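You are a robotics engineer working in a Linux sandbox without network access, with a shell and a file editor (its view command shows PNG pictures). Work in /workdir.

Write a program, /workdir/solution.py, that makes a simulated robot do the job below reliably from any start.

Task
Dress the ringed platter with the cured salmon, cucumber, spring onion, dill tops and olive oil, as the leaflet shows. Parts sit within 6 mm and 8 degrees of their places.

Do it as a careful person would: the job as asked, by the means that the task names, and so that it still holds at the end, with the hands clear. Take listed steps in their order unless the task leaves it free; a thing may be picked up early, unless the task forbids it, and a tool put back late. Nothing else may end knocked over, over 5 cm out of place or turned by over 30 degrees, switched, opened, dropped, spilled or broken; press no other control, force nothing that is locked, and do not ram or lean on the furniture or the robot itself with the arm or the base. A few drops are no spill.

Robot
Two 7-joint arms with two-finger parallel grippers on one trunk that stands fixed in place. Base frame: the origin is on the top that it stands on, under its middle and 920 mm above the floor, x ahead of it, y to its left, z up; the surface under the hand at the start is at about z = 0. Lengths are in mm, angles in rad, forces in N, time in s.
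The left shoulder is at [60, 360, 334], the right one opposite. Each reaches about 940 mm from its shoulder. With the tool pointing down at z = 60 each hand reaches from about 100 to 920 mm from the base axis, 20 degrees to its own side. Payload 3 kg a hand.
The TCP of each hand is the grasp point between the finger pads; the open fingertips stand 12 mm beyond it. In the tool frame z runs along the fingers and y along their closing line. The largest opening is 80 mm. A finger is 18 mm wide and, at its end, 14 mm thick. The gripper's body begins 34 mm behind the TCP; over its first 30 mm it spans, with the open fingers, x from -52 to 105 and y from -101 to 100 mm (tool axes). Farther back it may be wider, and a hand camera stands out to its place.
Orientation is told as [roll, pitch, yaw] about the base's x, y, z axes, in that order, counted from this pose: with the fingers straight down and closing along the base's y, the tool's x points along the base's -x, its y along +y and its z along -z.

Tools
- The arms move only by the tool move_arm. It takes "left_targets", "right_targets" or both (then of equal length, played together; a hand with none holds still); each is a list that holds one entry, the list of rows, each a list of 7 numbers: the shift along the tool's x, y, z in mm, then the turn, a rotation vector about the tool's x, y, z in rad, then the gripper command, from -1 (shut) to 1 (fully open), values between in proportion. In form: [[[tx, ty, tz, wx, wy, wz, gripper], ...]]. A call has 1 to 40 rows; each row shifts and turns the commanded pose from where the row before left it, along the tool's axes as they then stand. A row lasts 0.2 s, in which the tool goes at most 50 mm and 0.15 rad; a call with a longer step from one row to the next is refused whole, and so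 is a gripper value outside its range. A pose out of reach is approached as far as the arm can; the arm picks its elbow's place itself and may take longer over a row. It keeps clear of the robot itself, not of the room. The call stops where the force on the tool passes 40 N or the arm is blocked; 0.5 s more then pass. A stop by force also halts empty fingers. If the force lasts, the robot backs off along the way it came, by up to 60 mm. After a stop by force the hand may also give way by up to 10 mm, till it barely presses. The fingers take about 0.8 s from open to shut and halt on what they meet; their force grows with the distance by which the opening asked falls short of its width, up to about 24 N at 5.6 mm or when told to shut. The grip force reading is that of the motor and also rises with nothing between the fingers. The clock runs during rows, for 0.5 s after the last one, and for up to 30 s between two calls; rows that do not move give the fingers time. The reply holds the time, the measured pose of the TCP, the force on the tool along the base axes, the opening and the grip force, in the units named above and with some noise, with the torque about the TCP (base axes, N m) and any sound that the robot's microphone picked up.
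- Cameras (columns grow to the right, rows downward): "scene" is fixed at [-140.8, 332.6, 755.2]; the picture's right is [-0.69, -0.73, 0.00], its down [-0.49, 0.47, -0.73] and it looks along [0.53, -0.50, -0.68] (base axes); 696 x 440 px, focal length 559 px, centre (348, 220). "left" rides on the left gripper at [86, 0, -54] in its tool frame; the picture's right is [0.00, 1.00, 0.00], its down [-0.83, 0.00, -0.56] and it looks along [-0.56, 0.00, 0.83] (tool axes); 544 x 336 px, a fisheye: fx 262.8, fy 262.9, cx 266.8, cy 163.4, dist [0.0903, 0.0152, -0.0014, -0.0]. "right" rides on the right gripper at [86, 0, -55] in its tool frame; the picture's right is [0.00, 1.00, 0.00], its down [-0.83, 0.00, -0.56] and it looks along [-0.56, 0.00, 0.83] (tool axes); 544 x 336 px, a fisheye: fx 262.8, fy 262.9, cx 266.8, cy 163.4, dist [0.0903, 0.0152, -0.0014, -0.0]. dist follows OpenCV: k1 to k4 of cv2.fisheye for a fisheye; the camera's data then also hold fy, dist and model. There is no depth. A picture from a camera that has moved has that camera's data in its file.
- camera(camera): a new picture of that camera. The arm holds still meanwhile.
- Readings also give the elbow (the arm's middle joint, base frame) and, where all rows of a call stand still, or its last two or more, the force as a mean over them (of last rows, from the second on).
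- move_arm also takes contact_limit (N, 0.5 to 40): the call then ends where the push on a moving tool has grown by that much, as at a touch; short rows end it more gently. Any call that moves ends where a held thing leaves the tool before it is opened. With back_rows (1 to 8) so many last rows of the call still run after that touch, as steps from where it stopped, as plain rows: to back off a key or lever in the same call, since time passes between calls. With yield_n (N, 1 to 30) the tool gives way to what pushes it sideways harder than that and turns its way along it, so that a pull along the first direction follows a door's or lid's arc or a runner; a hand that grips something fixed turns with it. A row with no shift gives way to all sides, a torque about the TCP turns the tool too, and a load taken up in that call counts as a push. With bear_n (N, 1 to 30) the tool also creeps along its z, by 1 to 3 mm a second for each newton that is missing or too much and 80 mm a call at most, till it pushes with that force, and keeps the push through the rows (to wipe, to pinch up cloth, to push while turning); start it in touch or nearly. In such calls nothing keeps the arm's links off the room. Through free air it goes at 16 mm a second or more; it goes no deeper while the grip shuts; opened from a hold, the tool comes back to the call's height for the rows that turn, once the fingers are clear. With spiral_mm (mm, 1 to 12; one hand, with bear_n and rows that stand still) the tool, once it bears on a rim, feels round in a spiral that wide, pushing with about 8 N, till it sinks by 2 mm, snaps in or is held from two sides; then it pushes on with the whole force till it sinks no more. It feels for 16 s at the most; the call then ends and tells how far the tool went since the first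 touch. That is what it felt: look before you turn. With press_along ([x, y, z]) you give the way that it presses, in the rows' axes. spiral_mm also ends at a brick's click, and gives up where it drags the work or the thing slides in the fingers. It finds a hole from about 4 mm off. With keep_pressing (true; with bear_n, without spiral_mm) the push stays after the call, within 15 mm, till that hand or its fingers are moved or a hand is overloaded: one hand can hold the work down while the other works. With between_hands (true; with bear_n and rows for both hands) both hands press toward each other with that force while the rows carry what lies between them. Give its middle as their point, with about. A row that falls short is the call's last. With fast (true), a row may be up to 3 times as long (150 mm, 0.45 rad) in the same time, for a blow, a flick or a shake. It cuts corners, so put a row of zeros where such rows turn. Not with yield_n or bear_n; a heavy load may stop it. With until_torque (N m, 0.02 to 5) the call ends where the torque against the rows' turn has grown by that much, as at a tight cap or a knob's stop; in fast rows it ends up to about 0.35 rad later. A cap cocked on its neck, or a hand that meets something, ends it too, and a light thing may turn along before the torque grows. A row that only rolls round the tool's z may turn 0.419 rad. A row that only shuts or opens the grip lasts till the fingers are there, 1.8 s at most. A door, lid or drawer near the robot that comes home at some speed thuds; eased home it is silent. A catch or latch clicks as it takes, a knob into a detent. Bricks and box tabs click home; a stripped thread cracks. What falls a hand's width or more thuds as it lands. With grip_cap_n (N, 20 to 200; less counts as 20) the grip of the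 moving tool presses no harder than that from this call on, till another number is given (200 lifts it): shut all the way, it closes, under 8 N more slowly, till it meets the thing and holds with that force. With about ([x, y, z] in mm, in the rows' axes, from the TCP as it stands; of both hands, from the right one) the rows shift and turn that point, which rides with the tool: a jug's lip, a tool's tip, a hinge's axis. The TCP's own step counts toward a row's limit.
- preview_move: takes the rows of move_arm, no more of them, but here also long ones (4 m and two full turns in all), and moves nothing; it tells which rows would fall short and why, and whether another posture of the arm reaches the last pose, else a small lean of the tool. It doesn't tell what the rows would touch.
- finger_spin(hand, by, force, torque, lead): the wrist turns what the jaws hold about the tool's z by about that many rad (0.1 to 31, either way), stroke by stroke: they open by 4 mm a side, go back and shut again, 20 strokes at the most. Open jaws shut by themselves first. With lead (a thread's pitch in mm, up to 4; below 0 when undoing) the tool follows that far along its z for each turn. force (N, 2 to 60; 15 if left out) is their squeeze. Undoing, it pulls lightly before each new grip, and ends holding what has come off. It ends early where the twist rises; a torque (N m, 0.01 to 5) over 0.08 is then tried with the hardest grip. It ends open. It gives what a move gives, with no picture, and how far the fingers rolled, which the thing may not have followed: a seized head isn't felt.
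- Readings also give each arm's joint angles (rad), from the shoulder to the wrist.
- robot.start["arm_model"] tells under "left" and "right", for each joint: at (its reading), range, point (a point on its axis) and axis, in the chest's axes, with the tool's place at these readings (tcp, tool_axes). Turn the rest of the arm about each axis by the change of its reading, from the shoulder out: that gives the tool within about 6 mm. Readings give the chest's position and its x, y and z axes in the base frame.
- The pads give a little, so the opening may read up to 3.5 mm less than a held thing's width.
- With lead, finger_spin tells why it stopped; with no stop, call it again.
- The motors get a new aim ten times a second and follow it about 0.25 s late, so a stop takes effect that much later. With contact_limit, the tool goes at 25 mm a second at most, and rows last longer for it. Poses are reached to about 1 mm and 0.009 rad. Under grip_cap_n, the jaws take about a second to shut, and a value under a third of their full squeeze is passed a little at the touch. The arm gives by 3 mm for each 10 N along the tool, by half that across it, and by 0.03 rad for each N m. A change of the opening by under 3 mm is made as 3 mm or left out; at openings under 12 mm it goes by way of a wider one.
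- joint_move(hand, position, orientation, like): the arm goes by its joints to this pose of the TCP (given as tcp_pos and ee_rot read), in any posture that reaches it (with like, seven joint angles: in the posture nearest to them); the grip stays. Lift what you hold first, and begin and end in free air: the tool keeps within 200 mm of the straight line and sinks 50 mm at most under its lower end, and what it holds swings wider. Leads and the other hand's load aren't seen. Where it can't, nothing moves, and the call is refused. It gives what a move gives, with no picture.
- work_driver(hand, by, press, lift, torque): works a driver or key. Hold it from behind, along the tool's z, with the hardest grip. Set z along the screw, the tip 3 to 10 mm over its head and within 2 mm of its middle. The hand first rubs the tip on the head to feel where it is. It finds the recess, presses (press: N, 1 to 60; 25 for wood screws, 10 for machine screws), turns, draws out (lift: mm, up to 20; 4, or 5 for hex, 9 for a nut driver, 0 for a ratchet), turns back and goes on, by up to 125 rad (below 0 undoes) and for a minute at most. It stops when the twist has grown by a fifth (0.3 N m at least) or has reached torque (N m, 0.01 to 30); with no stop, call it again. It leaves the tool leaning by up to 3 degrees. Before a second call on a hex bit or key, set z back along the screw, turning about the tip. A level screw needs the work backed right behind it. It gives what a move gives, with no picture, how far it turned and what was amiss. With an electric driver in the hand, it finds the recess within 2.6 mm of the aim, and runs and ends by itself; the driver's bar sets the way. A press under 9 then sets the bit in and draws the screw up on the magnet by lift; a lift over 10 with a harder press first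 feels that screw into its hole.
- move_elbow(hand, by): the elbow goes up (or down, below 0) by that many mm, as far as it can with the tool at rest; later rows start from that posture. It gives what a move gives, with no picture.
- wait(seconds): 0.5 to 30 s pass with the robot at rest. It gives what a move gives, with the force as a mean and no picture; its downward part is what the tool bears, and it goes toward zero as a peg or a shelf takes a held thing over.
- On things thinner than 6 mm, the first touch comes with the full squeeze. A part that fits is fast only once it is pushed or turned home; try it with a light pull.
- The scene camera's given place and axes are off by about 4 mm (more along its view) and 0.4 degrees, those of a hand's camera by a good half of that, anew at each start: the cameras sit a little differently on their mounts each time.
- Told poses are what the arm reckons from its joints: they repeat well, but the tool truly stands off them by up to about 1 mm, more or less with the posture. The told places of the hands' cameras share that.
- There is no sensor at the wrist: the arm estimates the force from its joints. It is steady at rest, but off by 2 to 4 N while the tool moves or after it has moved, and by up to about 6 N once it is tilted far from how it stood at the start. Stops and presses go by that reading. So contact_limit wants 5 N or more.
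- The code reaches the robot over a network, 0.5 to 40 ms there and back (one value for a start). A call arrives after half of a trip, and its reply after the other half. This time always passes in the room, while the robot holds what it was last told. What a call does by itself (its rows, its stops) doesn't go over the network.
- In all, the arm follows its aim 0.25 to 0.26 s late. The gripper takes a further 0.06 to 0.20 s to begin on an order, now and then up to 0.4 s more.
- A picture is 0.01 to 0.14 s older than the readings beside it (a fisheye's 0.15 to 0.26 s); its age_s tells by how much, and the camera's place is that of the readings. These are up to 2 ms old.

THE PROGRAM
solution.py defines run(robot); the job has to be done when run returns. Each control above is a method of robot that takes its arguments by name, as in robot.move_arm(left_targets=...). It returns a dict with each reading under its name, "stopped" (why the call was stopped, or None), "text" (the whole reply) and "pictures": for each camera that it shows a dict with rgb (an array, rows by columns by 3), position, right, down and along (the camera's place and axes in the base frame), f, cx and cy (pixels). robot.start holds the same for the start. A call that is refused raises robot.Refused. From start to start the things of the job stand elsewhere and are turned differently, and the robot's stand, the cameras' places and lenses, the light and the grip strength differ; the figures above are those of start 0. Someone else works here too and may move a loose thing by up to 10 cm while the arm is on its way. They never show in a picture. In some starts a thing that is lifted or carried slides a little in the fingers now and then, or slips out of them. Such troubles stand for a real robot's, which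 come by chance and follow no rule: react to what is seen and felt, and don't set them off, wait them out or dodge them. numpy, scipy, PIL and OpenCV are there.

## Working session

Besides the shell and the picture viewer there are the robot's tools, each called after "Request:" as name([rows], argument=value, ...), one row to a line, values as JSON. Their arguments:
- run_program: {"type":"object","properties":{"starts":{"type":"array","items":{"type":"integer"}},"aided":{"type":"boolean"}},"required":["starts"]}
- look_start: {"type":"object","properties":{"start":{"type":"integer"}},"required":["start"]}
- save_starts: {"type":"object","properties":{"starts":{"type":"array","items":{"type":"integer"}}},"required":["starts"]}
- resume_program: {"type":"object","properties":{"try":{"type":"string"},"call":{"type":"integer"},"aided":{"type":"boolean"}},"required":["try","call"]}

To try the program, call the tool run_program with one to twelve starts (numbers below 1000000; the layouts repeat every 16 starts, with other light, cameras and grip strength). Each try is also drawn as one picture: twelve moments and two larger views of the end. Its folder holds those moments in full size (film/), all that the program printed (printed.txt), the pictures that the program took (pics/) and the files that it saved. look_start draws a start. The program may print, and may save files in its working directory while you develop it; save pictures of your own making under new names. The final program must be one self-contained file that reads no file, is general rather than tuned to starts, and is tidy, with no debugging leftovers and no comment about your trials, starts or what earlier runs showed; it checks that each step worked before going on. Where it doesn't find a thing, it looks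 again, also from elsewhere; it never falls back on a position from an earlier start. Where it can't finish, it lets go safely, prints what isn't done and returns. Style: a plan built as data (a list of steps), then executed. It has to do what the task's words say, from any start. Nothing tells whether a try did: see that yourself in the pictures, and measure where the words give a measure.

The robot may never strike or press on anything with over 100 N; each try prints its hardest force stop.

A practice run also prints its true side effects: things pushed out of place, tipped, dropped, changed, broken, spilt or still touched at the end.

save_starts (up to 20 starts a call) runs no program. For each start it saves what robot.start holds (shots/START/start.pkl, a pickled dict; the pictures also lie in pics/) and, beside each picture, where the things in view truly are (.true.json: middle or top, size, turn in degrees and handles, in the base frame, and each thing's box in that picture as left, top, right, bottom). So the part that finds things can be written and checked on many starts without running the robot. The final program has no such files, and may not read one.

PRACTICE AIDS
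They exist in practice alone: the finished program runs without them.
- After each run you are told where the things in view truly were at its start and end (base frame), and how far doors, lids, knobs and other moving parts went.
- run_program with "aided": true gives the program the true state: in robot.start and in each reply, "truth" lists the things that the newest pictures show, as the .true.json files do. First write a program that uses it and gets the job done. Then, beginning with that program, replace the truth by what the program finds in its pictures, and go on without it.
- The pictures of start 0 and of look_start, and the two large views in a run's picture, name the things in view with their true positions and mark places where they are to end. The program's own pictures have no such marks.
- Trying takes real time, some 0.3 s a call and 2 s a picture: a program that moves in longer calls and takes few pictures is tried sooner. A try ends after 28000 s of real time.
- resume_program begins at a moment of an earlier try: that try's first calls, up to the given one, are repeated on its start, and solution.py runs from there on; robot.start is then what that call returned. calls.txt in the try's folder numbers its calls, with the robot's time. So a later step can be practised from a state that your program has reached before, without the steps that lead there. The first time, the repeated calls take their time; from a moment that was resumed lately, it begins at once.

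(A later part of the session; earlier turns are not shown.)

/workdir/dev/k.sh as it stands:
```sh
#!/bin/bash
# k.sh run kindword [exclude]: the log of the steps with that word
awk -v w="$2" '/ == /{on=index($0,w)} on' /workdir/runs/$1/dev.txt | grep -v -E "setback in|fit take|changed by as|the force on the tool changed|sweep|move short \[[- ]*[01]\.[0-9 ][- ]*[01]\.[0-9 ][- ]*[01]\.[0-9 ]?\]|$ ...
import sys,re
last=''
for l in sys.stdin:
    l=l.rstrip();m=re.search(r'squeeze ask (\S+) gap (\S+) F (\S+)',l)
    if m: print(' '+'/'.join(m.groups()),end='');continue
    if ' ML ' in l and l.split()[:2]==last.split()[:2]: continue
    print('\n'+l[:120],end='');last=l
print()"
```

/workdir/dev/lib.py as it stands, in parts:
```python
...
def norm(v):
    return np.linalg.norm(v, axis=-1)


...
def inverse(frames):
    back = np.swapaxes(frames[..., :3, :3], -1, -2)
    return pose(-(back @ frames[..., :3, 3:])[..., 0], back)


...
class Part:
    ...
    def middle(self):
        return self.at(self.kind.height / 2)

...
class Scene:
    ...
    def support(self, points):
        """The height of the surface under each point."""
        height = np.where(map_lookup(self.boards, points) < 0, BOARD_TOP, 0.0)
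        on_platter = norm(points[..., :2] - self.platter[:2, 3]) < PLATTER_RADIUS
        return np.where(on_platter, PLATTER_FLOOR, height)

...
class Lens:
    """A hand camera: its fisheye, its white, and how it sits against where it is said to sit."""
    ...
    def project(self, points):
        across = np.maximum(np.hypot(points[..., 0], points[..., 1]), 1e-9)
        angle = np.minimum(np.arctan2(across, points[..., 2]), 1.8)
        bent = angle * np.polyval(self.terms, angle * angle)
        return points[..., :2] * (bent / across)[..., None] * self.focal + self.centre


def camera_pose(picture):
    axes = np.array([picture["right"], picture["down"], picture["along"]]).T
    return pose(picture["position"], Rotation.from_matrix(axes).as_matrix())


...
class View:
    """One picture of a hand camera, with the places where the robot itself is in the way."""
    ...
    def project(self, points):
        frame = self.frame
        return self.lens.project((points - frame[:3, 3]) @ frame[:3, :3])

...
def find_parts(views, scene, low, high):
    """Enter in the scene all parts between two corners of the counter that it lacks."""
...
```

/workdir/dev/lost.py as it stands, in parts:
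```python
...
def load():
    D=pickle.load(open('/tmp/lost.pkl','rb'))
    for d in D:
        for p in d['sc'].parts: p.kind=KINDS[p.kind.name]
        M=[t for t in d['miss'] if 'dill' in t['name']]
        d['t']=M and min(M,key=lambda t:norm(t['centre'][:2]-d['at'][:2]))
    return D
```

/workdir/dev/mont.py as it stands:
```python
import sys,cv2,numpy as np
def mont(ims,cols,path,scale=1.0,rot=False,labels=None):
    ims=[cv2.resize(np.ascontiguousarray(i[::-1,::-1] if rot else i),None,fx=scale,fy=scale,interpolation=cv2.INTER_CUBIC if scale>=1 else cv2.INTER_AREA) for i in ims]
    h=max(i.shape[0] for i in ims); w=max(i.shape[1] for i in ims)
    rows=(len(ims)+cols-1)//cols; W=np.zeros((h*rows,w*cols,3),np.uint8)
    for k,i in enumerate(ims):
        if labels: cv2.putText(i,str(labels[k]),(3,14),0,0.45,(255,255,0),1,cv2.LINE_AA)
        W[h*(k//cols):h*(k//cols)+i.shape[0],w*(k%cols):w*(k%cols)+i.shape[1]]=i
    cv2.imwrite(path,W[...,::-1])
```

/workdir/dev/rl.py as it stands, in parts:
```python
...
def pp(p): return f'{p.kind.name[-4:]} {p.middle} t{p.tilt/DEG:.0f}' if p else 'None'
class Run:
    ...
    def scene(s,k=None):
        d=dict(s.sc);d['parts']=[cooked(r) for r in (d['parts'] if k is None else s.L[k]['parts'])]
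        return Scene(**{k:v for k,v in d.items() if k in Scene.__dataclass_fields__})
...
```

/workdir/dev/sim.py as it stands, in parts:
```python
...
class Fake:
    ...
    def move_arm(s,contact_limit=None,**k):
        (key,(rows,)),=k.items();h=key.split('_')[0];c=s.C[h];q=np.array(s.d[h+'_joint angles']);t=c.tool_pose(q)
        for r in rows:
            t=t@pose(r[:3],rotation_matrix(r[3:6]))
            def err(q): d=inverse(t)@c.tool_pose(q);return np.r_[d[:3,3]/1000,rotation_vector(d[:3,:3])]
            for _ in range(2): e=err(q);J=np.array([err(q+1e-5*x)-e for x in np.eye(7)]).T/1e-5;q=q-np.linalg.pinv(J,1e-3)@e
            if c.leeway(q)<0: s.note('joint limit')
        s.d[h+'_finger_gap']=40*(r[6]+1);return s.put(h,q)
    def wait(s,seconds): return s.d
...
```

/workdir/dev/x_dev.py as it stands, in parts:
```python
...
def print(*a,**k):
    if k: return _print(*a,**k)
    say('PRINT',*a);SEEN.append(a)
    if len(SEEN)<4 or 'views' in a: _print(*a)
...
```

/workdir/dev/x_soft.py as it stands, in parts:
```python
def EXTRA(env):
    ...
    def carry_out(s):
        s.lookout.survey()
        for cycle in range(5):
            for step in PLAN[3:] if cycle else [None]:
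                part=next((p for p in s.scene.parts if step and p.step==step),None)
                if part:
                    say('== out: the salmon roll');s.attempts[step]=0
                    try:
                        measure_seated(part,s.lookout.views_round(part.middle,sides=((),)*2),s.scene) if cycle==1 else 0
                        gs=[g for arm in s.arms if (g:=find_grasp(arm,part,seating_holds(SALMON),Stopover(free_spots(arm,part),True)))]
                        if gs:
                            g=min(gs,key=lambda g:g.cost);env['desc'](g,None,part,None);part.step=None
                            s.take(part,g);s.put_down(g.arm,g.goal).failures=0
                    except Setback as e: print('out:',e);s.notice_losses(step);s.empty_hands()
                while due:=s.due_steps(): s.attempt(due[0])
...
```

```bash
cd /workdir/dev; cat > t137.py <<'E'
import glob,re,sys,numpy as np,collections
T=collections.defaultdict(lambda:[0,0,0,0]);DF=[]
for f in sorted(glob.glob('/workdir/runs/0[3-9]*/dev.txt')):
    run=f.split('/')[-2][:3];on=False;prev=None
    if run<sys.argv[1]: continue
    for l in open(f):
        if ' == ' in l: on='salmon' in l
        if not on: continue
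        m=re.search(r'squeeze ask (\S+) gap (\S+) F (\S+)',l)
        if not m: prev=None;continue
        s=tuple(map(float,m.groups()))
        if s[0]>33 or s[0]<23: prev=None;continue
        if prev and prev[2]<5 and prev[1]>prev[0]-.6 and 0<prev[0]-s[0]<1.2:
            st=prev[0]-s[0];k=(.1 if st<.15 else .2 if st<.25 else .35 if st<.45 else .5 if st<.65 else 1,int(np.digitize(prev[2],[.35,.75,1.15,1.55])))
            T[k][3 if s[2]>6 else 2 if s[1]<s[0]-.6 else 1 if s[2]>.7 else 0]+=1
        if s[1]<s[0]-.6: DF.append((s[0]-s[1],s[2]))
        prev=s
for k in sorted(T): print(k,'none/touch/deep/pulse',T[k])
DF=np.array(DF);print(np.histogram2d(DF[:,0],DF[:,1],[[.6,1,1.5,2,2.5,3,4,6],[0,1.5,2,2.5,3,4,6,10,15,20,30]])[0].astype(int))
E
python3 t137.py 040; grep -h -A3 "broken" ../runs/*/printed.txt | head -3; ./k.sh 074_start288 "salmon" "ML|MS|FORCES|fit grip|inspect" | tr '\n' ' ' | sed 's/== /\n/g; s/the salmon roll//g; s/cost [0-9.]* //g; s/ w 28.0//g' | cut -c1-200 | head -50
```

```text
(0.1, 1) none/touch/deep/pulse [0, 1, 0, 0]
(0.2, 0) none/touch/deep/pulse [0, 3, 0, 0]
(0.2, 1) none/touch/deep/pulse [1, 0, 0, 0]
(0.2, 2) none/touch/deep/pulse [1, 2, 0, 0]
(0.2, 3) none/touch/deep/pulse [0, 4, 0, 0]
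(0.35, 0) none/touch/deep/pulse [19, 16, 1, 1]
(0.35, 1) none/touch/deep/pulse [2, 9, 3, 0]
(0.35, 2) none/touch/deep/pulse [51, 69, 91, 21]
(0.35, 3) none/touch/deep/pulse [21, 67, 29, 9]
(0.5, 0) none/touch/deep/pulse [180, 200, 18, 2]
(0.5, 1) none/touch/deep/pulse [37, 93, 40, 1]
(0.5, 2) none/touch/deep/pulse [3, 6, 1, 0]
(0.5, 3) none/touch/deep/pulse [1, 5, 1, 1]
(1, 0) none/touch/deep/pulse [0, 7, 0, 0]
(1, 1) none/touch/deep/pulse [1, 2, 0, 0]
(1, 2) none/touch/deep/pulse [0, 3, 0, 0]
(1, 3) none/touch/deep/pulse [0, 1, 0, 0]
[[ 0  3  5 17 15  3  1  0  0  0]
 [ 0  9 67 88 51  5  1  0  3  1]
 [ 0 12 48 52 18  2  1  0  1  2]
 [ 0  0  2  0  0  1  0  0  1  1]
 [ 1  0  0  0  0  0  0  1  4  0]
 [ 2  0  0  0  0  0  0  6 31  2]
 [ 0  0  0  0  1  0  0 10 14  1]]
 v52 
 on ring 1 v55 plan right Seat lean -0 axis 0 h 31 off 0 27.7/26.3/3.0 v58 ML [-0.1 0.1 1.6] 0 deg a0.77 roll [419.5 -220.9 90.1] t0 | err [-1.5 0.1 2.1] T0 v60 ML [0.1 0.3 1.9] 0 deg a0.74 roll [419.
 on ring 3 v67 plan right StopoverFalse lean 50 axis 140 h 14 off 15 w 31 30.7/30.7/0.0 30.2/30.7/0.1 29.7/29.9/2.0 v73 plan right StopoverTrue lean 48 axis -42 h 20 off 4 v74 STOP move_arm row 1 (rig
 on ring 5 v87 plan right Seat lean -0 axis -0 h 31 off 0 27.7/28.1/0.1 27.2/27.3/0.7 26.7/26.5/0.4 26.2/25.0/2.7 v90 ML [0. 0.6 1.1] 0 deg a0.63 roll [317.8 -278.7 89.9] t0 | err [-0.2 0.3 0.9] T0 v9
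out:  v96 MS [0.9 0.6 -0. ] 0 deg a0.73 roll [419.7 -219.6 34. ] t0 | err [-0.3 -0.6 1. ] T0 v96 plan left StopoverTrue lean 0 axis 0 h 31 off 0 27.7/27.8/0.8 v97 
 on ring 1 v100 plan right Seat lean -0 axis 0 h 31 off 0 27.7/27.6/0.0 27.2/27.6/0.1 26.7/26.8/0.1 26.2/24.2/2.1 v102 GONE roll [257.8 -53.2 77.9] t1 has_grip v102 P ring 1: it has slipped out of the
 on ring 1 v130 search [350.2 -220.2 0. ] 15 roll [314.5 -278.1 34. ] t0 v130 P ring 1: no salmon roll is to be seen v130 
 on ring 1 v143 plan right Seat lean 0 axis 0 h 31 off 0 27.7/27.6/0.3 27.2/27.6/0.4 26.7/26.8/1.0 v146 ML [-0.3 0.9 2.2] 0 deg a0.78 roll [421. -219.4 90.3] t0 | err [-1. 0.6 2.3] T0 v148 ML [0. 1.4 
out:  v152 MS [0.6 0.3 -0. ] 0 deg a0.80 roll [318.1 -161.1 33.4] t0 | err [0.1 -1.1 0.4] T0 v152 plan left StopoverTrue lean -0 axis -0 h 31 off 0 27.7/26.0/2.6 v153 
 on ring 3 v156 plan right Seat lean 0 axis 0 h 31 off 0 27.7/26.0/2.7 v159 ML [1.2 -0.1 1. ] 0 deg a0.53 roll [320.2 -160.7 89. ] t0 | err [0.2 -0.7 1. ] T0 v161 ML [-0.8 1.3 1.4] 0 deg a0.68 roll [3
out:  v165 MS [1.3 -1.3 -0. ] 0 deg a0.54 roll [315.8 -279.4 34. ] t0 | err [-0.2 -0.4 1. ] T0 v165 plan left StopoverTrue lean -0 axis 0 h 31 off 0 27.7/26.3/2.6 v166 
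 on ring 5 v169 plan right Seat lean -0 axis 0 h 31 off 0 v170 STOP move_arm row 1 (right hand): the held thing left the tool; the commanded 27.7/27.6/1.2 v173 ML [-2.2 -2.1 -1.5] 0 deg a0.72 roll [31
out:  v177 plan left StopoverTrue lean 0 axis 0 h 31 off 0 27.7/27.3/0.1 27.2/27.3/0.1 26.7/26.5/0.8 v179 
 on ring 1 v199 search [350.2 -220.2 0. ] 15 roll [317.7 -276.7 33.3] t0 v199 P ring 1: no salmon roll is to be seen v199 
 on ring 1 v216 search [350.2 -220.2 0. ] 15 roll [317.7 -276.7 33.3] t0 v216 P ring 1: no salmon roll is to be seen v216 
 on ring 1 v233 search [350.2 -220.2 0. ] 15 roll [317.7 -276.7 33.3] t0 v233 P ring 1: no salmon roll is to be seen v233 
 on ring 1 v247 search [350.2 -220.2 0. ] 15 roll [317.7 -276.7 33.3] t0 v247 P ring 1: no salmon roll is to be seen v247 
 on ring 1 v264 search [350.2 -220.2 0. ] 15 roll [317.7 -276.7 33.3] t0 v264 P ring 1: no salmon roll is to be seen v264 
 on ring 1 v281 search [350.2 -220.2 0. ] 15 roll [317.7 -276.7 33.3] t0 v281 P ring 1: no salmon roll is to be seen v281 
 on ring 1 v298 search [350.2 -220.2 0. ] 15 roll [317.7 -276.7 33.3] t0 v298 P ring 1: no salmon roll is to be seen v298 
 on ring 1 v315 search [350.2 -220.2 0. ] 15 roll [317.7 -276.7 33.3] t0 v315 P ring 1: no salmon roll is to be seen v315 
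 on ring 1 v329 search [350.2 -220.2 0. ] 15 roll [317.7 -276.7 33.3] t0 v329 P ring 1: no salmon roll is to be seen v329 
out:  v329 plan left StopoverTrue lean -0 axis 0 h 31 off 0 27.7/26.3/2.5 v330 move short [-0.3 -0.2 8.7] F 1.8 v330 
 on ring 3 v349 plan left Seat lean 19 axis -0 h 31 off 0 27.7/26.3/2.7 v352 ML [2.1 -3.3 2.1] 0 deg a0.41 roll [320.6 -163.9 90.6] t0 | err [1.6 -0.9 2.6] T19 v354 ML [-1.9 -0.9 -0.3] 0 deg a0.67 rol
out:  v356 plan left StopoverTrue lean -0 axis 0 h 31 off 0 27.7/26.3/2.5 v357 
 on ring 5 v360 plan right Seat lean 0 axis -0 h 31 off 0 v361 STOP move_arm row 1 (right hand): the held thing left the tool; the commanded 27.7/27.6/0.8 v363 ML [-0.9 0.7 -1.1] 0 deg a0.77 roll [316
out:  v367 plan left StopoverTrue lean 0 axis 0 h 31 off 0 27.7/27.8/0.5 27.2/27.0/1.1 v368 
 on ring 3 v374 plan right Seat lean -0 axis 0 h 31 off 0 27.7/27.8/1.8 v376 GONE roll [412.9 93.4 79.6] t1 has_grip v376 P ring 3: it has slipped out of the fingers v377 GONE roll [412.9 93.4 79.6] t
 on ring 3 v390 plan right Seat lean 0 axis -0 h 31 off 0 27.7/26.0/1.9 v393 ML [0.7 0.6 0.4] 0 deg a0.71 roll [315.4 -158.5 88.8] t0 | err [0.4 -0.5 0.8] T0 v395 ML [1.1 0.5 0.3] 0 deg a0.72 roll [31
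out:  v397 plan left StopoverTrue lean -0 axis 0 h 31 off 0 27.7/27.8/0.1 27.2/26.8/0.1 26.7/26.8/0.0 26.2/26.0/1.6 v398 move short [-0.3 -0.9 8.7] F 0.4 v398 
 on ring 5 v417 plan left Seat lean 9 axis -30 h 34 off 0 27.7/27.8/0.0 27.2/27.0/0.9 v420 ML [-0.6 -0.4 1.8] 0 deg a0.35 roll [317.1 -279.5 89.8] t0 | err [-2.9 4.5 1.8] T39 v422 ML [0.3 -1.7 2. ] 0 
out:  v428 plan left StopoverTrue lean -0 axis 0 h 31 off 0 27.7/26.0/2.0 v429 
 on ring 3 v432 plan right Seat lean 0 axis -0 h 31 off 0 27.7/26.0/2.5 v435 ML [0.1 -0.4 1.1] 0 deg a0.69 roll [314.3 -159.2 89.6] t0 | err [0.3 -0.2 0.6] T0 v437 ML [0.1 0.1 -0. ] 0 deg a0.64 roll [
out:  v439 plan left StopoverTrue lean 0 axis 0 h 31 off 0 27.7/27.8/0.0 27.2/26.8/0.2 26.7/26.8/0.2 26.2/26.0/0.8 v440 
 on ring 5 v456 plan right Seat lean 0 axis 0 h 31 off 0 27.7/27.8/0.6 27.2/26.8/1.1 v459 ML [-1.5 0.4 -1. ] 0 deg a0.87 roll [316. -278.8 87.5] t0 | err [-2. 0.2 -0.5] T0 v461 ML [-0.7 0.4 -0.2] 0 de
```

```bash
cd /workdir; grep -n -E "v5[56] " runs/074_start288/dev.txt | sed -E 's/ +/ /g' | cut -c1-130; awk '$2>285 && $2<335' runs/074_start288/calls.txt | tr '\n' ';' | sed 's/ s / /g'; cat > solution.py <<'E'
def run(robot):
    s=robot.start;print(s['right_tcp_pos'],s['right_finger_gap'],s['right_grip_force'])
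E
```

```text
31: 319 v55 inspect roll [ 468.7 -390.9 15. ] t0 | err [-0.3 0.1 -0. ] T0 n 16
32: 319 v55 plan right Seat cost 2.6 lean -0 axis 0 h 31 off 0 w 28.0
33: 324 v56 fit grip moved [-0.6 0.1 0. ] 0 deg a0.88 roll [ 468.1 -390.8 15. ] t0 | err [-0.9 0.2 -0. ] T0
34: 327 v56 move short [-0.1 0.9 0. ] F 0.1
35: 331 v56 squeeze ask 27.7 gap 26.3 F 3.0
199 285.4 move_arm;200 286.4 wait;201 286.4 camera;202 287.4 wait;203 287.4 camera;204 288.2 move_arm;205 289.1 move_arm;206 290.1 move_arm;207 291.0 move_arm;208 293.7 move_arm;209 294.4 move_arm;210 295.5 move_arm;211 296.5 wait;212 296.5 camera;213 297.6 wait;214 297.6 camera;215 300.8 joint_move;216 303.2 joint_move;217 307.4 joint_move;218 308.4 wait;219 308.4 camera;220 311.1 joint_move;221 312.1 wait;222 312.1 camera;223 317.6 joint_move;224 318.6 wait;225 318.7 camera;226 322.5 joint_move;227 323.5 wait;228 323.5 camera;229 324.6 move_arm;230 326.7 move_arm;231 327.4 move_arm;232 329.1 move_arm;233 329.9 move_arm;234 330.8 move_arm;235 334.1 move_arm;236 334.9 move_arm;
```

Request:
resume_program(try="074_start288", call=233)

```text
start 288: the program ran to its end; ended at 330 s after 0 calls; force stops 0; side effects: none; picture: runs/075_start288/film.png
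truly, at the start (base frame, mm): ringed platter middle [350.0, -220.0, 7.0], turned -90.0 degrees; cucumber cup middle [212.0, 59.0, 21.0], turned -90.0 degrees; salmon roll middle [254.0, -463.0, 23.0], turned -114.0 degrees; dill top middle [574.0, 72.0, 6.0], turned 127.0 degrees; cucumber ribbon curl middle [411.0, 10.0, 14.0], turned 14.0 degrees; spring onion brush middle [495.0, 38.0, 37.0], turned -90.0 degrees; cucumber cup middle [322.0, -66.0, 17.0], turned -176.0 degrees; salmon roll middle [186.0, -335.0, 14.0], turned 8.0 degrees; dill top middle [501.0, -139.0, 6.0], turned 79.0 degrees; cucumber ribbon curl middle [193.0, -112.0, 19.0], turned 158.0 degrees; spring onion brush middle [495.0, -26.0, 37.0], turned -90.0 degrees; cucumber cup middle [181.0, -247.0, 13.0], turned 95.0 degrees; salmon roll middle [469.0, -391.0, 15.0], turned 18.0 degrees; dill top middle [493.0, -328.0, 6.0], turned 35.0 degrees; cucumber ribbon curl middle [345.0, -1.0, 14.0], turned 5.0 degrees; spring onion brush middle [495.0, -90.0, 37.0], turned -90.0 degrees
truly, at the end (base frame, mm): ringed platter middle [350.0, -220.0, 7.0], turned -90.0 degrees; cucumber cup middle [317.0, -279.0, 22.0], turned 28.0 degrees; salmon roll middle [254.0, -463.0, 23.0], turned -114.0 degrees; dill top middle [574.0, 72.0, 6.0], turned 127.0 degrees; cucumber ribbon curl middle [411.0, 10.0, 14.0], turned 14.0 degrees; spring onion brush middle [495.0, 38.0, 37.0], turned -90.0 degrees; cucumber cup middle [420.0, -220.0, 22.0], turned 111.0 degrees; salmon roll middle [186.0, -335.0, 14.0], turned 8.0 degrees; dill top middle [501.0, -139.0, 6.0], turned 79.0 degrees; cucumber ribbon curl middle [193.0, -112.0, 19.0], turned 158.0 degrees; spring onion brush middle [495.0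, -26.0, 37.0], turned -90.0 degrees; cucumber cup middle [319.0, -160.0, 22.0], turned -103.0 degrees; salmon roll middle [469.0, -391.0, 15.0], turned 18.0 degrees; dill top middle [493.0, -328.0, 6.0], turned 35.0 degrees; cucumber ribbon curl middle [345.0, -1.0, 14.0], turned 5.0 degrees; spring onion brush middle [495.0, -90.0, 37.0], turned -90.0 degrees
[468.2, -390.2, 31.4] 38.2 0.0
```

```bash
cd /workdir; cat > solution.py <<'E'
def run(robot):
    def g(x,n=1,**k):
        r=robot.move_arm(right_targets=[[[0,0,0,0,0,0,x/40-1]]*n],**k);return r
    r=g(27.7);print(r['text'][:900])
    for _ in range(3):
        r=robot.wait(seconds=.5);print(r['right_finger_gap'],r['right_grip_force'])
    g(38)
E
```

```text
(no output)
```

Request:
resume_program(try="074_start288", call=233)

```text
start 288: the program ran to its end; ended at 335 s after 5 calls; force stops 0; side effects: none; picture: runs/076_start288/film.png
truly, at the start (base frame, mm): ringed platter middle [350.0, -220.0, 7.0], turned -90.0 degrees; cucumber cup middle [212.0, 59.0, 21.0], turned -90.0 degrees; salmon roll middle [254.0, -463.0, 23.0], turned -114.0 degrees; dill top middle [574.0, 72.0, 6.0], turned 127.0 degrees; cucumber ribbon curl middle [411.0, 10.0, 14.0], turned 14.0 degrees; spring onion brush middle [495.0, 38.0, 37.0], turned -90.0 degrees; cucumber cup middle [322.0, -66.0, 17.0], turned -176.0 degrees; salmon roll middle [186.0, -335.0, 14.0], turned 8.0 degrees; dill top middle [501.0, -139.0, 6.0], turned 79.0 degrees; cucumber ribbon curl middle [193.0, -112.0, 19.0], turned 158.0 degrees; spring onion brush middle [495.0, -26.0, 37.0], turned -90.0 degrees; cucumber cup middle [181.0, -247.0, 13.0], turned 95.0 degrees; salmon roll middle [469.0,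 -391.0, 15.0], turned 18.0 degrees; dill top middle [493.0, -328.0, 6.0], turned 35.0 degrees; cucumber ribbon curl middle [345.0, -1.0, 14.0], turned 5.0 degrees; spring onion brush middle [495.0, -90.0, 37.0], turned -90.0 degrees
truly, at the end (base frame, mm): ringed platter middle [350.0, -220.0, 7.0], turned -90.0 degrees; cucumber cup middle [317.0, -279.0, 22.0], turned 28.0 degrees; salmon roll middle [254.0, -463.0, 23.0], turned -114.0 degrees; dill top middle [574.0, 72.0, 6.0], turned 127.0 degrees; cucumber ribbon curl middle [411.0, 10.0, 14.0], turned 14.0 degrees; spring onion brush middle [495.0, 38.0, 37.0], turned -90.0 degrees; cucumber cup middle [420.0, -220.0, 22.0], turned 111.0 degrees; salmon roll middle [186.0, -335.0, 14.0], turned 8.0 degrees; dill top middle [501.0, -139.0, 6.0], turned 79.0 degrees; cucumber ribbon curl middle [193.0, -112.0, 19.0], turned 158.0 degrees; spring onion brush middle [495.0, -26.0, 37.0], turned -90.0 degrees; cucumber cup middle [319.0, -160.0, 22.0], turned -103.0 degrees; salmon roll middle [469.0, -390.0, 15.0], turned 18.0 degrees; dill top middle [493.0, -328.0, 6.0], turned 35.0 degrees; cucumber ribbon curl middle [345.0, -1.0, 14.0], turned 5.0 degrees; spring onion brush middle [495.0, -90.0, 37.0], turned -90.0 degrees
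time: 330.8
left_tcp_pos: [335.4, 642.4, 456.1]
left_ee_rot: [0.0, -0.044, 0.797]
left_ft_force: [1.4, -0.8, 1.0]
left_mean force: [1.37, -0.85, 1.0]
left_moment: [0.17, 0.04, 0.04]
left_finger_gap: 80.1
left_grip_force: 0.0
left_joint angles: [-0.81, -0.552, 0.009, 2.3, 0.005, 1.349, -0.005]
left_elbow: [-5.0, 290.8, 646.0]
right_tcp_pos: [468.2, -390.2, 31.3]
right_ee_rot: [0.005, -0.002, -0.047]
right_ft_force: [0.6, -0.1, -0.1]
right_mean force: [0.59, -0.15, -0.11]
right_moment: [-0.04, 0.13, -0.12]
right_finger_gap: 26.3
right_grip_force: 2.8
right_joint angles: [-0.056, 0.335, -0.009, 2.656, 0.052, 0.15, -0.07]
right_elbow: [240.8, -370.9, 605.2]
right joints allow a turn about the tool's z of: [2.967, -4.538]
chest position: [0.1, -0.0, 334.0]
chest axes: [[1.0, 0.0, 0.0], [0.0, 1.0, 0.0], [0.0, 0.0, 1.0]]
26.3 2.5
26.3 2.6
26.3 2.5
```

```bash
cd /workdir; sed -n 36,44p runs/074_start288/dev.txt | sed -E 's/ +/ /g' | cut -c1-150; awk '$2>330 && $2<375' runs/074_start288/calls.txt | tr '\n' ';' | sed 's/ s / /g'
```

```text
 343 v58 fit measure_load moved [-0.1 0.1 1.6] 0 deg a0.77 roll [ 419.5 -220.9 90.1] t0 | err [-1.5 0.1 2.1] T0
 346 v58 move short [-0.5 0.8 -0.1] F 2.2
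 348 v60 fit measure_load moved [0.1 0.3 1.9] 0 deg a0.74 roll [ 419.2 -219.6 60.1] t0 | err [-1.8 -0.6 2.1] T0
 350 v60 move short [-0.1 0.7 -0.5] F 2.6
 355 v60 move short [0.1 0.8 0.3] F 2.1
 355 v60 FORCES 2.8 2.4 2.3 2.0 1.9 2.2 2.0 1.9 2.6 2.3 1.6 1.8 2.0 1.9 2.1
 362 v62 fit measure_seated moved [ 0.5 -0.2 -0. ] 0 deg a0.76 roll [ 418.8 -220.2 34. ] t0 | err [-1.2 -1.2 1. ] T0
 362 v62 == the salmon roll on ring 3
 382 v64 setback in travel the right arm refused a move: it found no way there; nothing moved
234 330.8 move_arm;235 334.1 move_arm;236 334.9 move_arm;237 336.4 joint_move;238 338.8 joint_move;239 341.4 joint_move;240 342.4 wait;241 342.4 camera;242 343.4 wait;243 343.4 camera;244 345.4 move_arm;245 346.1 move_arm;246 347.1 wait;247 347.2 camera;248 348.2 wait;249 348.2 camera;250 349.0 move_arm;251 349.7 move_arm;252 351.2 move_arm;253 351.9 move_arm;254 352.6 move_arm;255 353.3 move_arm;256 354.0 move_arm;257 354.9 move_arm;258 355.8 move_arm;259 358.5 move_arm;260 359.2 move_arm;261 360.4 move_arm;262 361.4 wait;263 361.4 camera;264 362.4 wait;265 362.4 camera;266 365.3 joint_move;267 368.1 joint_move;268 370.2 joint_move;269 371.2 wait;270 371.2 camera;271 373.2 joint_move;272 374.2 wait;273 374.2 camera;
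```

```bash
cd /workdir; cat > solution.py <<'E'
def run(robot):
    s=robot.start;print(s['right_tcp_pos'],s['right_finger_gap'],s['right_grip_force'])
E
grep -E " v(9[67]|10[012]) " runs/074_start288/dev.txt | grep -E "squeeze|FORCES|STOP|GONE" | sed -E 's/ +/ /g' | cut -c1-100
```

```text
 684 v97 squeeze ask 27.7 gap 27.8 F 0.8
 694 v97 FORCES 1.1 0.7 0.8 1.4 0.8
 731 v101 squeeze ask 27.7 gap 27.6 F 0.0
 733 v101 squeeze ask 27.2 gap 27.6 F 0.1
 735 v101 squeeze ask 26.7 gap 26.8 F 0.1
 737 v101 squeeze ask 26.2 gap 24.2 F 2.1
 743 v102 GONE roll [257.8 -53.2 77.9] t1 has_grip
 743 v102 FORCES 0.1 0.1 0.2 0.1
```

Request:
resume_program(try="074_start288", call=261)

```text
start 288: the program ran to its end; ended at 360 s after 0 calls; force stops 0; side effects: none; picture: runs/077_start288/film.png
truly, at the start (base frame, mm): ringed platter middle [350.0, -220.0, 7.0], turned -90.0 degrees; cucumber cup middle [212.0, 59.0, 21.0], turned -90.0 degrees; salmon roll middle [254.0, -463.0, 23.0], turned -114.0 degrees; dill top middle [574.0, 72.0, 6.0], turned 127.0 degrees; cucumber ribbon curl middle [411.0, 10.0, 14.0], turned 14.0 degrees; spring onion brush middle [495.0, 38.0, 37.0], turned -90.0 degrees; cucumber cup middle [322.0, -66.0, 17.0], turned -176.0 degrees; salmon roll middle [186.0, -335.0, 14.0], turned 8.0 degrees; dill top middle [501.0, -139.0, 6.0], turned 79.0 degrees; cucumber ribbon curl middle [193.0, -112.0, 19.0], turned 158.0 degrees; spring onion brush middle [495.0, -26.0, 37.0], turned -90.0 degrees; cucumber cup middle [181.0, -247.0, 13.0], turned 95.0 degrees; salmon roll middle [469.0, -391.0, 15.0], turned 18.0 degrees; dill top middle [493.0, -328.0, 6.0], turned 35.0 degrees; cucumber ribbon curl middle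 [345.0, -1.0, 14.0], turned 5.0 degrees; spring onion brush middle [495.0, -90.0, 37.0], turned -90.0 degrees
truly, at the end (base frame, mm): ringed platter middle [350.0, -220.0, 7.0], turned -90.0 degrees; cucumber cup middle [317.0, -279.0, 22.0], turned 28.0 degrees; salmon roll middle [254.0, -463.0, 23.0], turned -114.0 degrees; dill top middle [574.0, 72.0, 6.0], turned 127.0 degrees; cucumber ribbon curl middle [411.0, 10.0, 14.0], turned 14.0 degrees; spring onion brush middle [495.0, 38.0, 37.0], turned -90.0 degrees; cucumber cup middle [420.0, -220.0, 22.0], turned 112.0 degrees; salmon roll middle [186.0, -335.0, 14.0], turned 8.0 degrees; dill top middle [501.0, -139.0, 6.0], turned 79.0 degrees; cucumber ribbon curl middle [193.0, -112.0, 19.0], turned 158.0 degrees; spring onion brush middle [495.0, -26.0, 37.0], turned -90.0 degrees; cucumber cup middle [319.0, -160.0, 22.0], turned -103.0 degrees; salmon roll middle [420.0, -219.0, 33.0], turned 41.0 degrees; dill top middle [493.0, -328.0, 6.0], turned 35.0 degrees; cucumber ribbon curl middle [345.0, -1.0, 14.0], turned 5.0 degrees; spring onion brush middle [495.0, -90.0, 37.0], turned -90.0 degrees
[418.8, -219.8, 104.8] 79.6 0.1
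```

```bash
cd /workdir/dev; cp final_073.py ../solution.py; cat src/40_view.py; ls ../runs/074_start288/pics | wc -l; cat ../runs/074_start288/pics/265_left.json | tr -d ' \n' | cut -c1-500
```

```text
# ---------------------------------------------------------------- pictures


class Lens:
    """A hand camera: its fisheye, its white, and how it sits against where it is said to sit."""

    def __init__(self, picture):
        self.focal = np.array([picture["f"], picture["fy"]])
        self.centre = np.array([picture["cx"], picture["cy"]])
        self.terms = [*picture["dist"][::-1], 1.0]
        self.correction = np.eye(4)
        self.white = None

    def project(self, points):
        across = np.maximum(np.hypot(points[..., 0], points[..., 1]), 1e-9)
        angle = np.minimum(np.arctan2(across, points[..., 2]), 1.8)
        bent = angle * np.polyval(self.terms, angle * angle)
        return points[..., :2] * (bent / across)[..., None] * self.focal + self.centre


def camera_pose(picture):
    axes = np.array([picture["right"], picture["down"], picture["along"]]).T
    return pose(picture["position"], Rotation.from_matrix(axes).as_matrix())


def sample(image, spots):
    """The image's values at pixel places (..., 2)."""
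    if image.ndim == 3:
        return np.stack([sample(image[..., k], spots) for k in range(3)], -1)
    return ndimage.map_coordinates(image, [spots[..., 1], spots[..., 0]], np.float32, order=1,
                                   mode="nearest")


def ramp(value, low, high):
    return np.clip((value - low) / (high - low), 0, 1)


def between(value, low, high, soft):
    return ramp(np.minimum(value - low, high - value), -soft, soft)


# Tests on red, green and blue, which are scaled so that the platter has 100 of each.
COLOURS = {
    "green": lambda r, g, b: ramp((1.15 * g - r - 0.15 * b - 0.6) / (g + 4), 0.02, 0.1) * (b < g),
    "stalk": lambda r, g, b: ramp(g / (r + 0.5), 0.9, 0.96)
    * between(b / (g + 0.5), 0.2, 0.95, 0.05),
    "leaf": lambda r, g, b: ramp((g - 1.6 * r + 0.45 * b) / (g + 3), -0.02, 0.12) * (b < 0.9 * g)
    * ramp(r, 40, 25),
    "dill": lambda r, g, b: ramp((g - 1.6 * r + 0.45 * b) / (g + 3), 0.12, 0.26) * (b < 0.9 * g),
    "sprig": lambda r, g, b: np.log(g + 4) - 1.3 * np.log(r + 4) - 0.15 * np.log(b + 4),
    "red": lambda r, g, b: ramp((r - 1.55 * g) / (r + 5), 0.02, 0.16),
    "yellow": lambda r, g, b: between((r - 1.5) / (g + 0.5), 0.96, 1.27, 0.04)
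    * ramp((b + 1) / (g + 0.5), 0.44, 0.3),
    "wood": lambda r, g, b: between(r / (g + 0.5), 1.14, 1.5, 0.04)
    * between(b / (g + 0.5), 0.35, 0.9, 0.05) * ramp(g, 16, 26),
    "pale": lambda r, g, b: between(b / (r + 0.5), 0.75, 1.35, 0.06) * ramp(g, 25, 40),
    "white": lambda r, g, b: between(b / (r + 0.5), 0.8, 1.3, 0.06) * ramp(g, 50, 66),
    "grey": lambda r, g, b: between(b / (r + 0.5), 0.65, 1.4, 0.06) * ramp(g, 66, 50)
    * (1 - COLOURS["green"](r, g, b)),
    "blue": lambda r, g, b: ramp(b / (g + 3), 1.2, 1.6),
    "dark": lambda r, g, b: ramp(np.maximum(r, b), 32, 22) * (1 - COLOURS["green"](r, g, b)),
}


class View:
    """One picture of a hand camera, with the places where the robot itself is in the way."""

    def __init__(self, picture, lens, tool, gap, bodies):
        self.rgb, self.lens = np.asarray(picture["rgb"]), lens
        self.told = camera_pose(picture)
        self.masks = {}
        self.clear_depth = np.full(self.rgb.shape[:2], 5000, np.float32)
        hand = np.split(finger_points(gap), 2)
        hand += [np.array([(x, y + d, z) for x in (-20, 24) for d in (0, 20) for z in (-34, -50)])
                 for y in range(-100, 100, 20)]
        for ball in sorted(bodies, key=lambda ball: -norm(ball[:3] - self.eye)):
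            sight = ball[:3] - self.eye
            if angle_between(sight, self.told[:3, 2]) < 1.3:
                self.cover(carried(pose(ball[:3], swing(UP, sight)), circle(ball[3], 0, 16)),
                           norm(sight))
        for points in hand:
            self.cover(carried(tool, points), 0, margin=9)
        self.clear_depth[[0, 1, -2, -1]] = self.clear_depth[:, [0, 1, -2, -1]] = 0

    def cover(self, points, depth, margin=0):
        hull = cv2.convexHull(self.project(points).round().astype(np.int32))
        cv2.fillConvexPoly(self.clear_depth, hull, float(depth))
        cv2.polylines(self.clear_depth, [hull], True, float(depth), 2 * margin + 1)

    @property
    def frame(self):
        return self.told @ self.lens.correction

    @property
    def eye(self):
        return self.frame[:3, 3]

    def project(self, points):
        frame = self.frame
        return self.lens.project((points - frame[:3, 3]) @ frame[:3, :3])

    def shows(self, points, spots=None):
        """Whether each point is in the picture and not behind the robot."""
        spots = self.project(points) if spots is None else spots
        index = np.clip(spots.round().astype(int), 0, np.array(self.rgb.shape[1::-1]) - 1)
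        return self.clear_depth[index[..., 1], index[..., 0]] > norm(points - self.eye)

    def unexplained(self, scene, but=()):
        """An image that is 0 where the leaflet or a known part shows, and 1 elsewhere."""
        image = np.ones(self.rgb.shape[:2], np.uint8)
        cv2.fillPoly(image, [self.project(scene.leaflet_outline()).astype(np.int32)], 0)
        for part in set(scene.parts) - set(but):
            for low, high, radius in part.kind.bulk:
                points = np.vstack([circle(radius + 3, h, 16) for h in (low - 2, high + 3)])
                spots = self.project(carried(part.frame, points))
                if angle_between(part.middle - self.eye, self.told[:3, 2]) < 1.3:
                    cv2.fillConvexPoly(image, cv2.convexHull(spots.round().astype(np.int32)), 0)
        return image

    def pixel_size(self, point):
        return norm(point - self.eye) / self.lens.focal[0]

    def mask(self, colour):
        """How surely each pixel has the colour, from 0 to 1."""
        if colour not in self.masks:
            smooth = cv2.GaussianBlur(self.rgb.astype(np.float32), (0, 0), 0.8)
            r, g, b = np.moveaxis(smooth * (100 / self.lens.white), -1, 0)
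            self.masks[colour] = COLOURS[colour](r, g, b).astype(np.float32)
        return self.masks[colour]


def consensus(views, points, image_of, prior=0.0):
    """The mean, over the views that show each point, of an image made from each view."""
    total, weight = np.zeros(points.shape[:-1]), np.full(points.shape[:-1], prior + 1e-6)
    for view in views:
        spots = view.project(points)
        shown = view.shows(points, spots)
        total += shown * sample(image_of(view), spots)
        weight += shown
    return total / weight


def coloured(views, points, colour):
    return consensus(views, points, lambda view: view.mask(colour))
932cat: ../runs/074_start288/pics/265_left.json: No such file or directory
```

```bash
cd /workdir/dev; f=$(ls ../runs/074_start288/pics/*.json | sed -n 50p); echo $f; tr -d ' \n' < $f | cut -c1-500; echo; ls ../runs/074_start288/pics | sort -n | head -8 | tr '\n' ' '; sed -n 26,41p src/60_arm.py; sed -n 80,163p src/30_scene.py; grep -E " v(10[2-9]|11[0-9]|12[0-9]) " ../runs/074_start288/dev.txt | sed -E 's/ +/ /g' | cut -c1-520
```

```text
../runs/074_start288/pics/1065_right.json
{"position":[210.2,-134.5,166.8],"right":[-0.8685,0.4956,0.0027],"down":[0.4103,0.7158,0.565],"along":[0.2781,0.4919,-0.8251],"f":262.8,"cx":266.8,"cy":163.4,"fy":262.9,"dist":[0.0903,0.0152,-0.0014,-0.0],"model":"fisheye","age_s":0.185}

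000_left.json 000_left.png 000_right.json 000_right.png 000_scene.json 000_scene.png 005_right.json 005_right.png         self.load = None     # the part in the fingers, in the tool frame
        self.opening = 80.0  # the opening that frees that part
        self.shunned = []    # tool poses at which a grasp went wrong
        self.claimed = []    # postures that the other arm has to leave free
        start = robot.start
        self.chain = Chain(start["arm_model"][side], np.array(start["chest position"]))
        scene.columns.append(self.chain.shoulder[:2])
        self.read(start)
        self.asked_gap = min(self.gap, 80.0)
        self.lens = Lens(start["pictures"][side])
        self.mount = inverse(self.tool) @ camera_pose(start["pictures"][side])
        self.fixtures = np.vstack([MAST, [*start["pictures"]["scene"]["position"], 25]])
        self.parked = EASY_POSTURE + [0, -0.25, 0, 0, 0, 0.25, 0]
        self.parked[0] = 0.8 * self.chain.signs[0] * np.sign(self.chain.shoulder[1])
        self.random = np.random.default_rng(0)

    def distance(self, points):
        height = (points - self.foot) @ self.axis
        across = norm(points - self.foot - height[..., None] * self.axis)
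        return np.min([prism_distance(across - r, np.abs(height - (a + b) / 2) - (b - a) / 2)
                       for a, b, r in self.kind.bulk], 0)


PLATTER_RADIUS, PLATTER_RIM, PLATTER_FLOOR = 115.3, 14.0, 9.0
RING_CIRCLE, RING_RADIUS, RING_TOP = 68.0, 29.0, 12.0
BOARD_TOP, PLATE_TOP = 8.0, 28.0
RACK_SIZE, RACK_FLOOR = np.array([200.0, 44.0, 22.0]), 5.0
RACK_HOLES = np.arange(-80, 81, 32)
LEAFLET_SIZE, LEAFLET_MARGIN = np.array([135.0, 420.0, 265.0]), 6.0
WORK_WIDTH = 400.0
MAP_CORNER, MAP_CELL, MAP_SHAPE = np.array([60.0, -780.0]), 3.0, (250, 440)


def map_points(height):
    cells = MAP_CORNER + MAP_CELL * np.stack(np.indices(MAP_SHAPE), -1)
    return np.dstack([cells, np.full(MAP_SHAPE, float(height))])


def map_lookup(grid, points):
    index = np.moveaxis((points[..., :2] - MAP_CORNER) / MAP_CELL, -1, 0)
    return ndimage.map_coordinates(grid, index, order=1, mode="nearest")


@dataclass
class Scene:
    """What is known of the counter."""
    platter: np.ndarray = None   # frame under its middle, x toward the ring nearest the leaflet
    platter_radius: float = PLATTER_RADIUS
    leaflet: np.ndarray = None   # frame at the middle of its lower edge, x toward its back
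    rack: np.ndarray = None      # frame under its middle, x along it
    boards: np.ndarray = field(  # map of the signed distance from the cutting boards
        default_factory=lambda: np.full(MAP_SHAPE, 200.0))
    bare: np.ndarray = None      # map of how far the bare counter extends round each cell
    unknown: float = 270.0       # the height up to which things may stand that are not mapped yet
    cramped: bool = False        # the usual margins leave no way to take a part
    columns: list = field(default_factory=list)
    plates: list = field(default_factory=list)
    parts: list = field(default_factory=list)

    def loose_parts(self, kind=None):
        return [part for part in self.parts if part.step is None and kind in (None, part.kind)]

    def discs(self):
        return [(self.platter[:2, 3], PLATTER_RADIUS, PLATTER_RIM)] + self.plates

    def in_work_area(self, points, margin=0):
        return np.abs(points[..., 1] - self.platter[1, 3] - 40) < WORK_WIDTH - margin

    def support(self, points):
        """The height of the surface under each point."""
        height = np.where(map_lookup(self.boards, points) < 0, BOARD_TOP, 0.0)
        on_platter = norm(points[..., :2] - self.platter[:2, 3]) < PLATTER_RADIUS
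        return np.where(on_platter, PLATTER_FLOOR, height)

    def leaflet_distance(self, points):
        x, y, z = np.moveaxis(carried(inverse(self.leaflet), points), -1, 0)
        depth, width, height = LEAFLET_SIZE
        off_face = (z * depth - x * height) / np.hypot(depth, height)
        return prism_distance(np.abs(y) - width / 2, np.maximum(off_face, z - height))

    def leaflet_outline(self):
        corners = LEAFLET_SIZE * np.array([(0, -0.5, 0), (0, 0.5, 0), (1, 0.5, 1), (1, -0.5, 1)])
        sides = np.linspace(corners, np.roll(corners, -1, 0), 20, axis=1)
        return carried(self.leaflet, sides.reshape(-1, 3))

    def rack_distance(self, points):
        if self.rack is None:
            return np.full(points.shape[:-1], np.inf)
        across = rectangle_distance(carried(inverse(self.rack), points), RACK_SIZE)
        return prism_distance(across, points[..., 2] - RACK_SIZE[2])

    def column_distance(self, points):
        """Distance of each point from the columns that carry the robot's shoulders."""
        across = np.min([norm(points[..., :2] - column) for column in self.columns], 0)
        z = points[..., 2]
        return prism_distance(across - np.interp(z, (90, 150), (72, 58)), z - 390)

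    def may_hold_part(self, points):
        return self.in_work_area(points) & (self.leaflet_distance(points) > 8)

 743 v102 GONE roll [257.8 -53.2 77.9] t1 has_grip
 743 v102 setback in take it has slipped out of the fingers
 743 v102 PRINT the salmon roll on ring 1: it has slipped out of the fingers
 743 v102 FORCES 0.1 0.1 0.2 0.1
 745 v103 GONE roll [257.8 -53.2 77.9] t1 has_grip
 761 v106 fit measure_seated moved [0. 0. 0.] 0 deg a0.00 roll [ 419.5 -220.7 33. ] t0 | err [101.5 -60.7 0. ] T0
 761 v106 fit measure_seated moved [ 0.7 0.7 -0. ] 0 deg a0.71 cup [ 420.2 -220. 22.7] t0 | err [0.2 0. 0.7] T0
 777 v110 search [257.8 -53.2 77.9] 16 roll [254.9 -50.8 23. ] t0
 777 v110 == the salmon roll on ring 1
 788 v113 inspect None None n 15
 822 v123 sweep 16 ['curl [345.4 -1.8 13.5] t0', 'curl [ 193.3 -112.6 18.9] t15', 'curl [411.7 9.4 13.5] t0', 'dish [ 183.9 -453.4 21.5] t0', 'rush [495.4 -90.1 37. ] t0', 'rush [494.7 -25.6 37. ] t0', 'rush [495.4 38.3 37. ] t0', ' top [572.8 72.5 9.8] t79', ' top [ 500.1 -137.8 10.5] t78', ' top [ 493.1 -326.6 10.3] t79', 'roll [255.7 -49.8 23. ] t0']
 842 v126 inspect None None n 15
```

```bash
cd /workdir/dev; cat >> rl.py <<'E'
class Pics(Run):
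    "a dev run whose views come from the saved pictures"
    def __init__(s,name):
        Run.__init__(s,name);s.files=sorted(glob.glob(s.dir+'/pics/*.png'),key=lambda f:int(f.split('/')[-1].split('_')[0]))[3:]
    def view(s,k):
        import json
        f=s.files[k];side=f[:-4].split('_')[-1];p=json.load(open(f[:-3]+'json'));p['rgb']=cv2.imread(f)[...,::-1].copy()
        if side not in s.lens:
            l=s.lens[side]=Lens(p);l.correction,l.white=s.cal[side]
        mount=camera_pose(dict(position=[86,0,-54],right=[0,1,0],down=[-.83,0,-.56],along=[-.56,0,.83]))
        return View(p,s.lens[side],camera_pose(p)@inverse(mount),80,[])
E
cat > t138.py <<'E'
from rl import *
f=lib.fit
def ft(g,v,s,d,b=()):
    r=f(g,v,s,d,b)
    if norm(g.middle[:2]-P[:2])<30: print('  fit',pp(g),'->',pp(r[0]),round(r[1],2))
    return r
lib.fit=ft;T=[]
for name,ks,P in (('074_start288',(110,111,112),(258,-53,23)),('074_start276',(78,79,80),(183,3,21)),('074_start276',(81,82,83),(183,3,21))):
    R=Pics(name);P=np.array(P,float);sc=R.scene();vs=[R.view(k) for k in ks]
    sc.parts=[p for p in sc.parts if norm(p.middle-P)>45];print(name,sc.support(P[None]))
    n=len(sc.parts);find_parts(vs,sc,P[:2]-125,P[:2]+125);print([pp(p) for p in sc.parts[n:]])
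    for v in vs:
        c=v.project(P[None])[0];T.append(cv2.resize(cv2.getRectSubPix(v.rgb,(100,100),tuple(c)),(330,330),interpolation=cv2.INTER_CUBIC))
cv2.imwrite('../v/a.png',np.vstack([np.hstack(T[i:i+3]) for i in (0,3,6)])[...,::-1])
E
OMP_NUM_THREADS=1 python3 t138.py; grep -E "inspect None|roll \[ *2[01][0-9]\.[0-9]* +-[56]" ../runs/074_start281/dev.txt | sed -E 's/ +/ /g; s/sweep.*(roll \[ ?2[01].*)/sweep \1/' | cut -c1-120 | head -14
```

```text
074_start288 [8.]
  fit roll [257. -50.  23.] t0 -> roll [256.6 -50.6  20.8] t10 0.41
  fit roll [257. -50.  22.] t90 -> roll [258.1 -50.   24.7] t63 0.33
  fit roll [257. -50.  22.] t90 -> roll [255.9 -48.1  19.9] t83 0.28
  fit roll [257. -50.  22.] t90 -> roll [257.8 -48.5  22.3] t73 0.33
  fit roll [257. -50.  22.] t90 -> roll [256.  -52.8  22.9] t73 0.36
[]
074_start276 [8.]
  fit curl [190.   14.   21.5] t0 -> curl [184.6   4.8  23.9] t5 0.8
  fit  cup [190.   14.   21.5] t0 ->  cup [182.7   3.3  21.4] t0 0.94
  fit  cup [182.7   3.3  21.4] t0 ->  cup [182.7   3.2  21.3] t0 0.94
  fit  cup [182.7   3.2  21. ] t0 ->  cup [182.4   3.1  21. ] t0 0.94
[' cup [182.4   3.1  21. ] t0']
074_start276 [8.]
  fit curl [182.    2.   21.5] t0 -> curl [182.8   3.2  24.1] t2 0.59
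  fit  cup [182.    2.   21.5] t0 ->  cup [182.6   3.1  20.9] t0 0.87
  fit  cup [182.6   3.1  20.9] t0 ->  cup [182.6   3.1  20.9] t0 0.87
  fit  cup [182.6   3.1  21. ] t0 ->  cup [182.6   3.   21. ] t0 0.87
[' cup [182.6   3.   21. ] t0']
 505 v84 inspect None None n 16
 940 v145 inspect roll [212.6 -61.7 23. ] t0 | err [-0.4 -1.7 -0. ] T0 n 16
 957 v146 fit grip moved [ 0.3 0.6 -0. ] 0 deg a0.58 roll [212.8 -61.1 23. ] t0 | err [-0.2 -1.1 -0. ] T0
 1063 v158 inspect roll [214.3 -62.3 23. ] t0 | err [-0.7 -0.3 -0. ] T0 n 16
 1079 v159 fit grip moved [-0. 0.6 -0. ] 0 deg a0.58 roll [214.2 -61.7 23. ] t0 | err [-0.8 0.3 -0. ] T0
 1194 v171 inspect roll [212.4 -61.1 23. ] t0 | err [-0.6 -1.1 -0. ] T0 n 16
 1211 v172 fit grip moved [-0.2 0.8 -0. ] 0 deg a0.62 roll [212.3 -60.4 23. ] t0 | err [-0.7 -0.4 -0. ] T0
 1305 v183 inspect roll [212.3 -60.6 23. ] t0 | err [ 0.3 -0.6 -0. ] T0 n 16
 1324 v184 fit grip moved [ 0. -0.6 -0. ] 0 deg a0.50 roll [212.3 -61.3 23. ] t0 | err [ 0.3 -1.3 -0. ] T0
 1414 v194 inspect roll [212.8 -61.3 23. ] t0 | err [-1.2 -0.3 -0. ] T0 n 16
 1432 v195 fit grip moved [-0.2 -0.2 -0. ] 0 deg a0.55 roll [212.6 -61.5 23. ] t0 | err [-1.4 -0.5 -0. ] T0
 1537 v205 inspect roll [212.9 -60.9 23. ] t0 | err [-1.1 0.1 -0. ] T0 n 16
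 1554 v206 fit grip moved [-1. 0.2 -0. ] 0 deg a0.52 roll [212. -60.6 23. ] t0 | err [-2. 0.4 -0. ] T0
 1750 v227 inspect roll [213.1 -61.2 23. ] t0 | err [-0.9 -0.2 -0. ] T0 n 16
```

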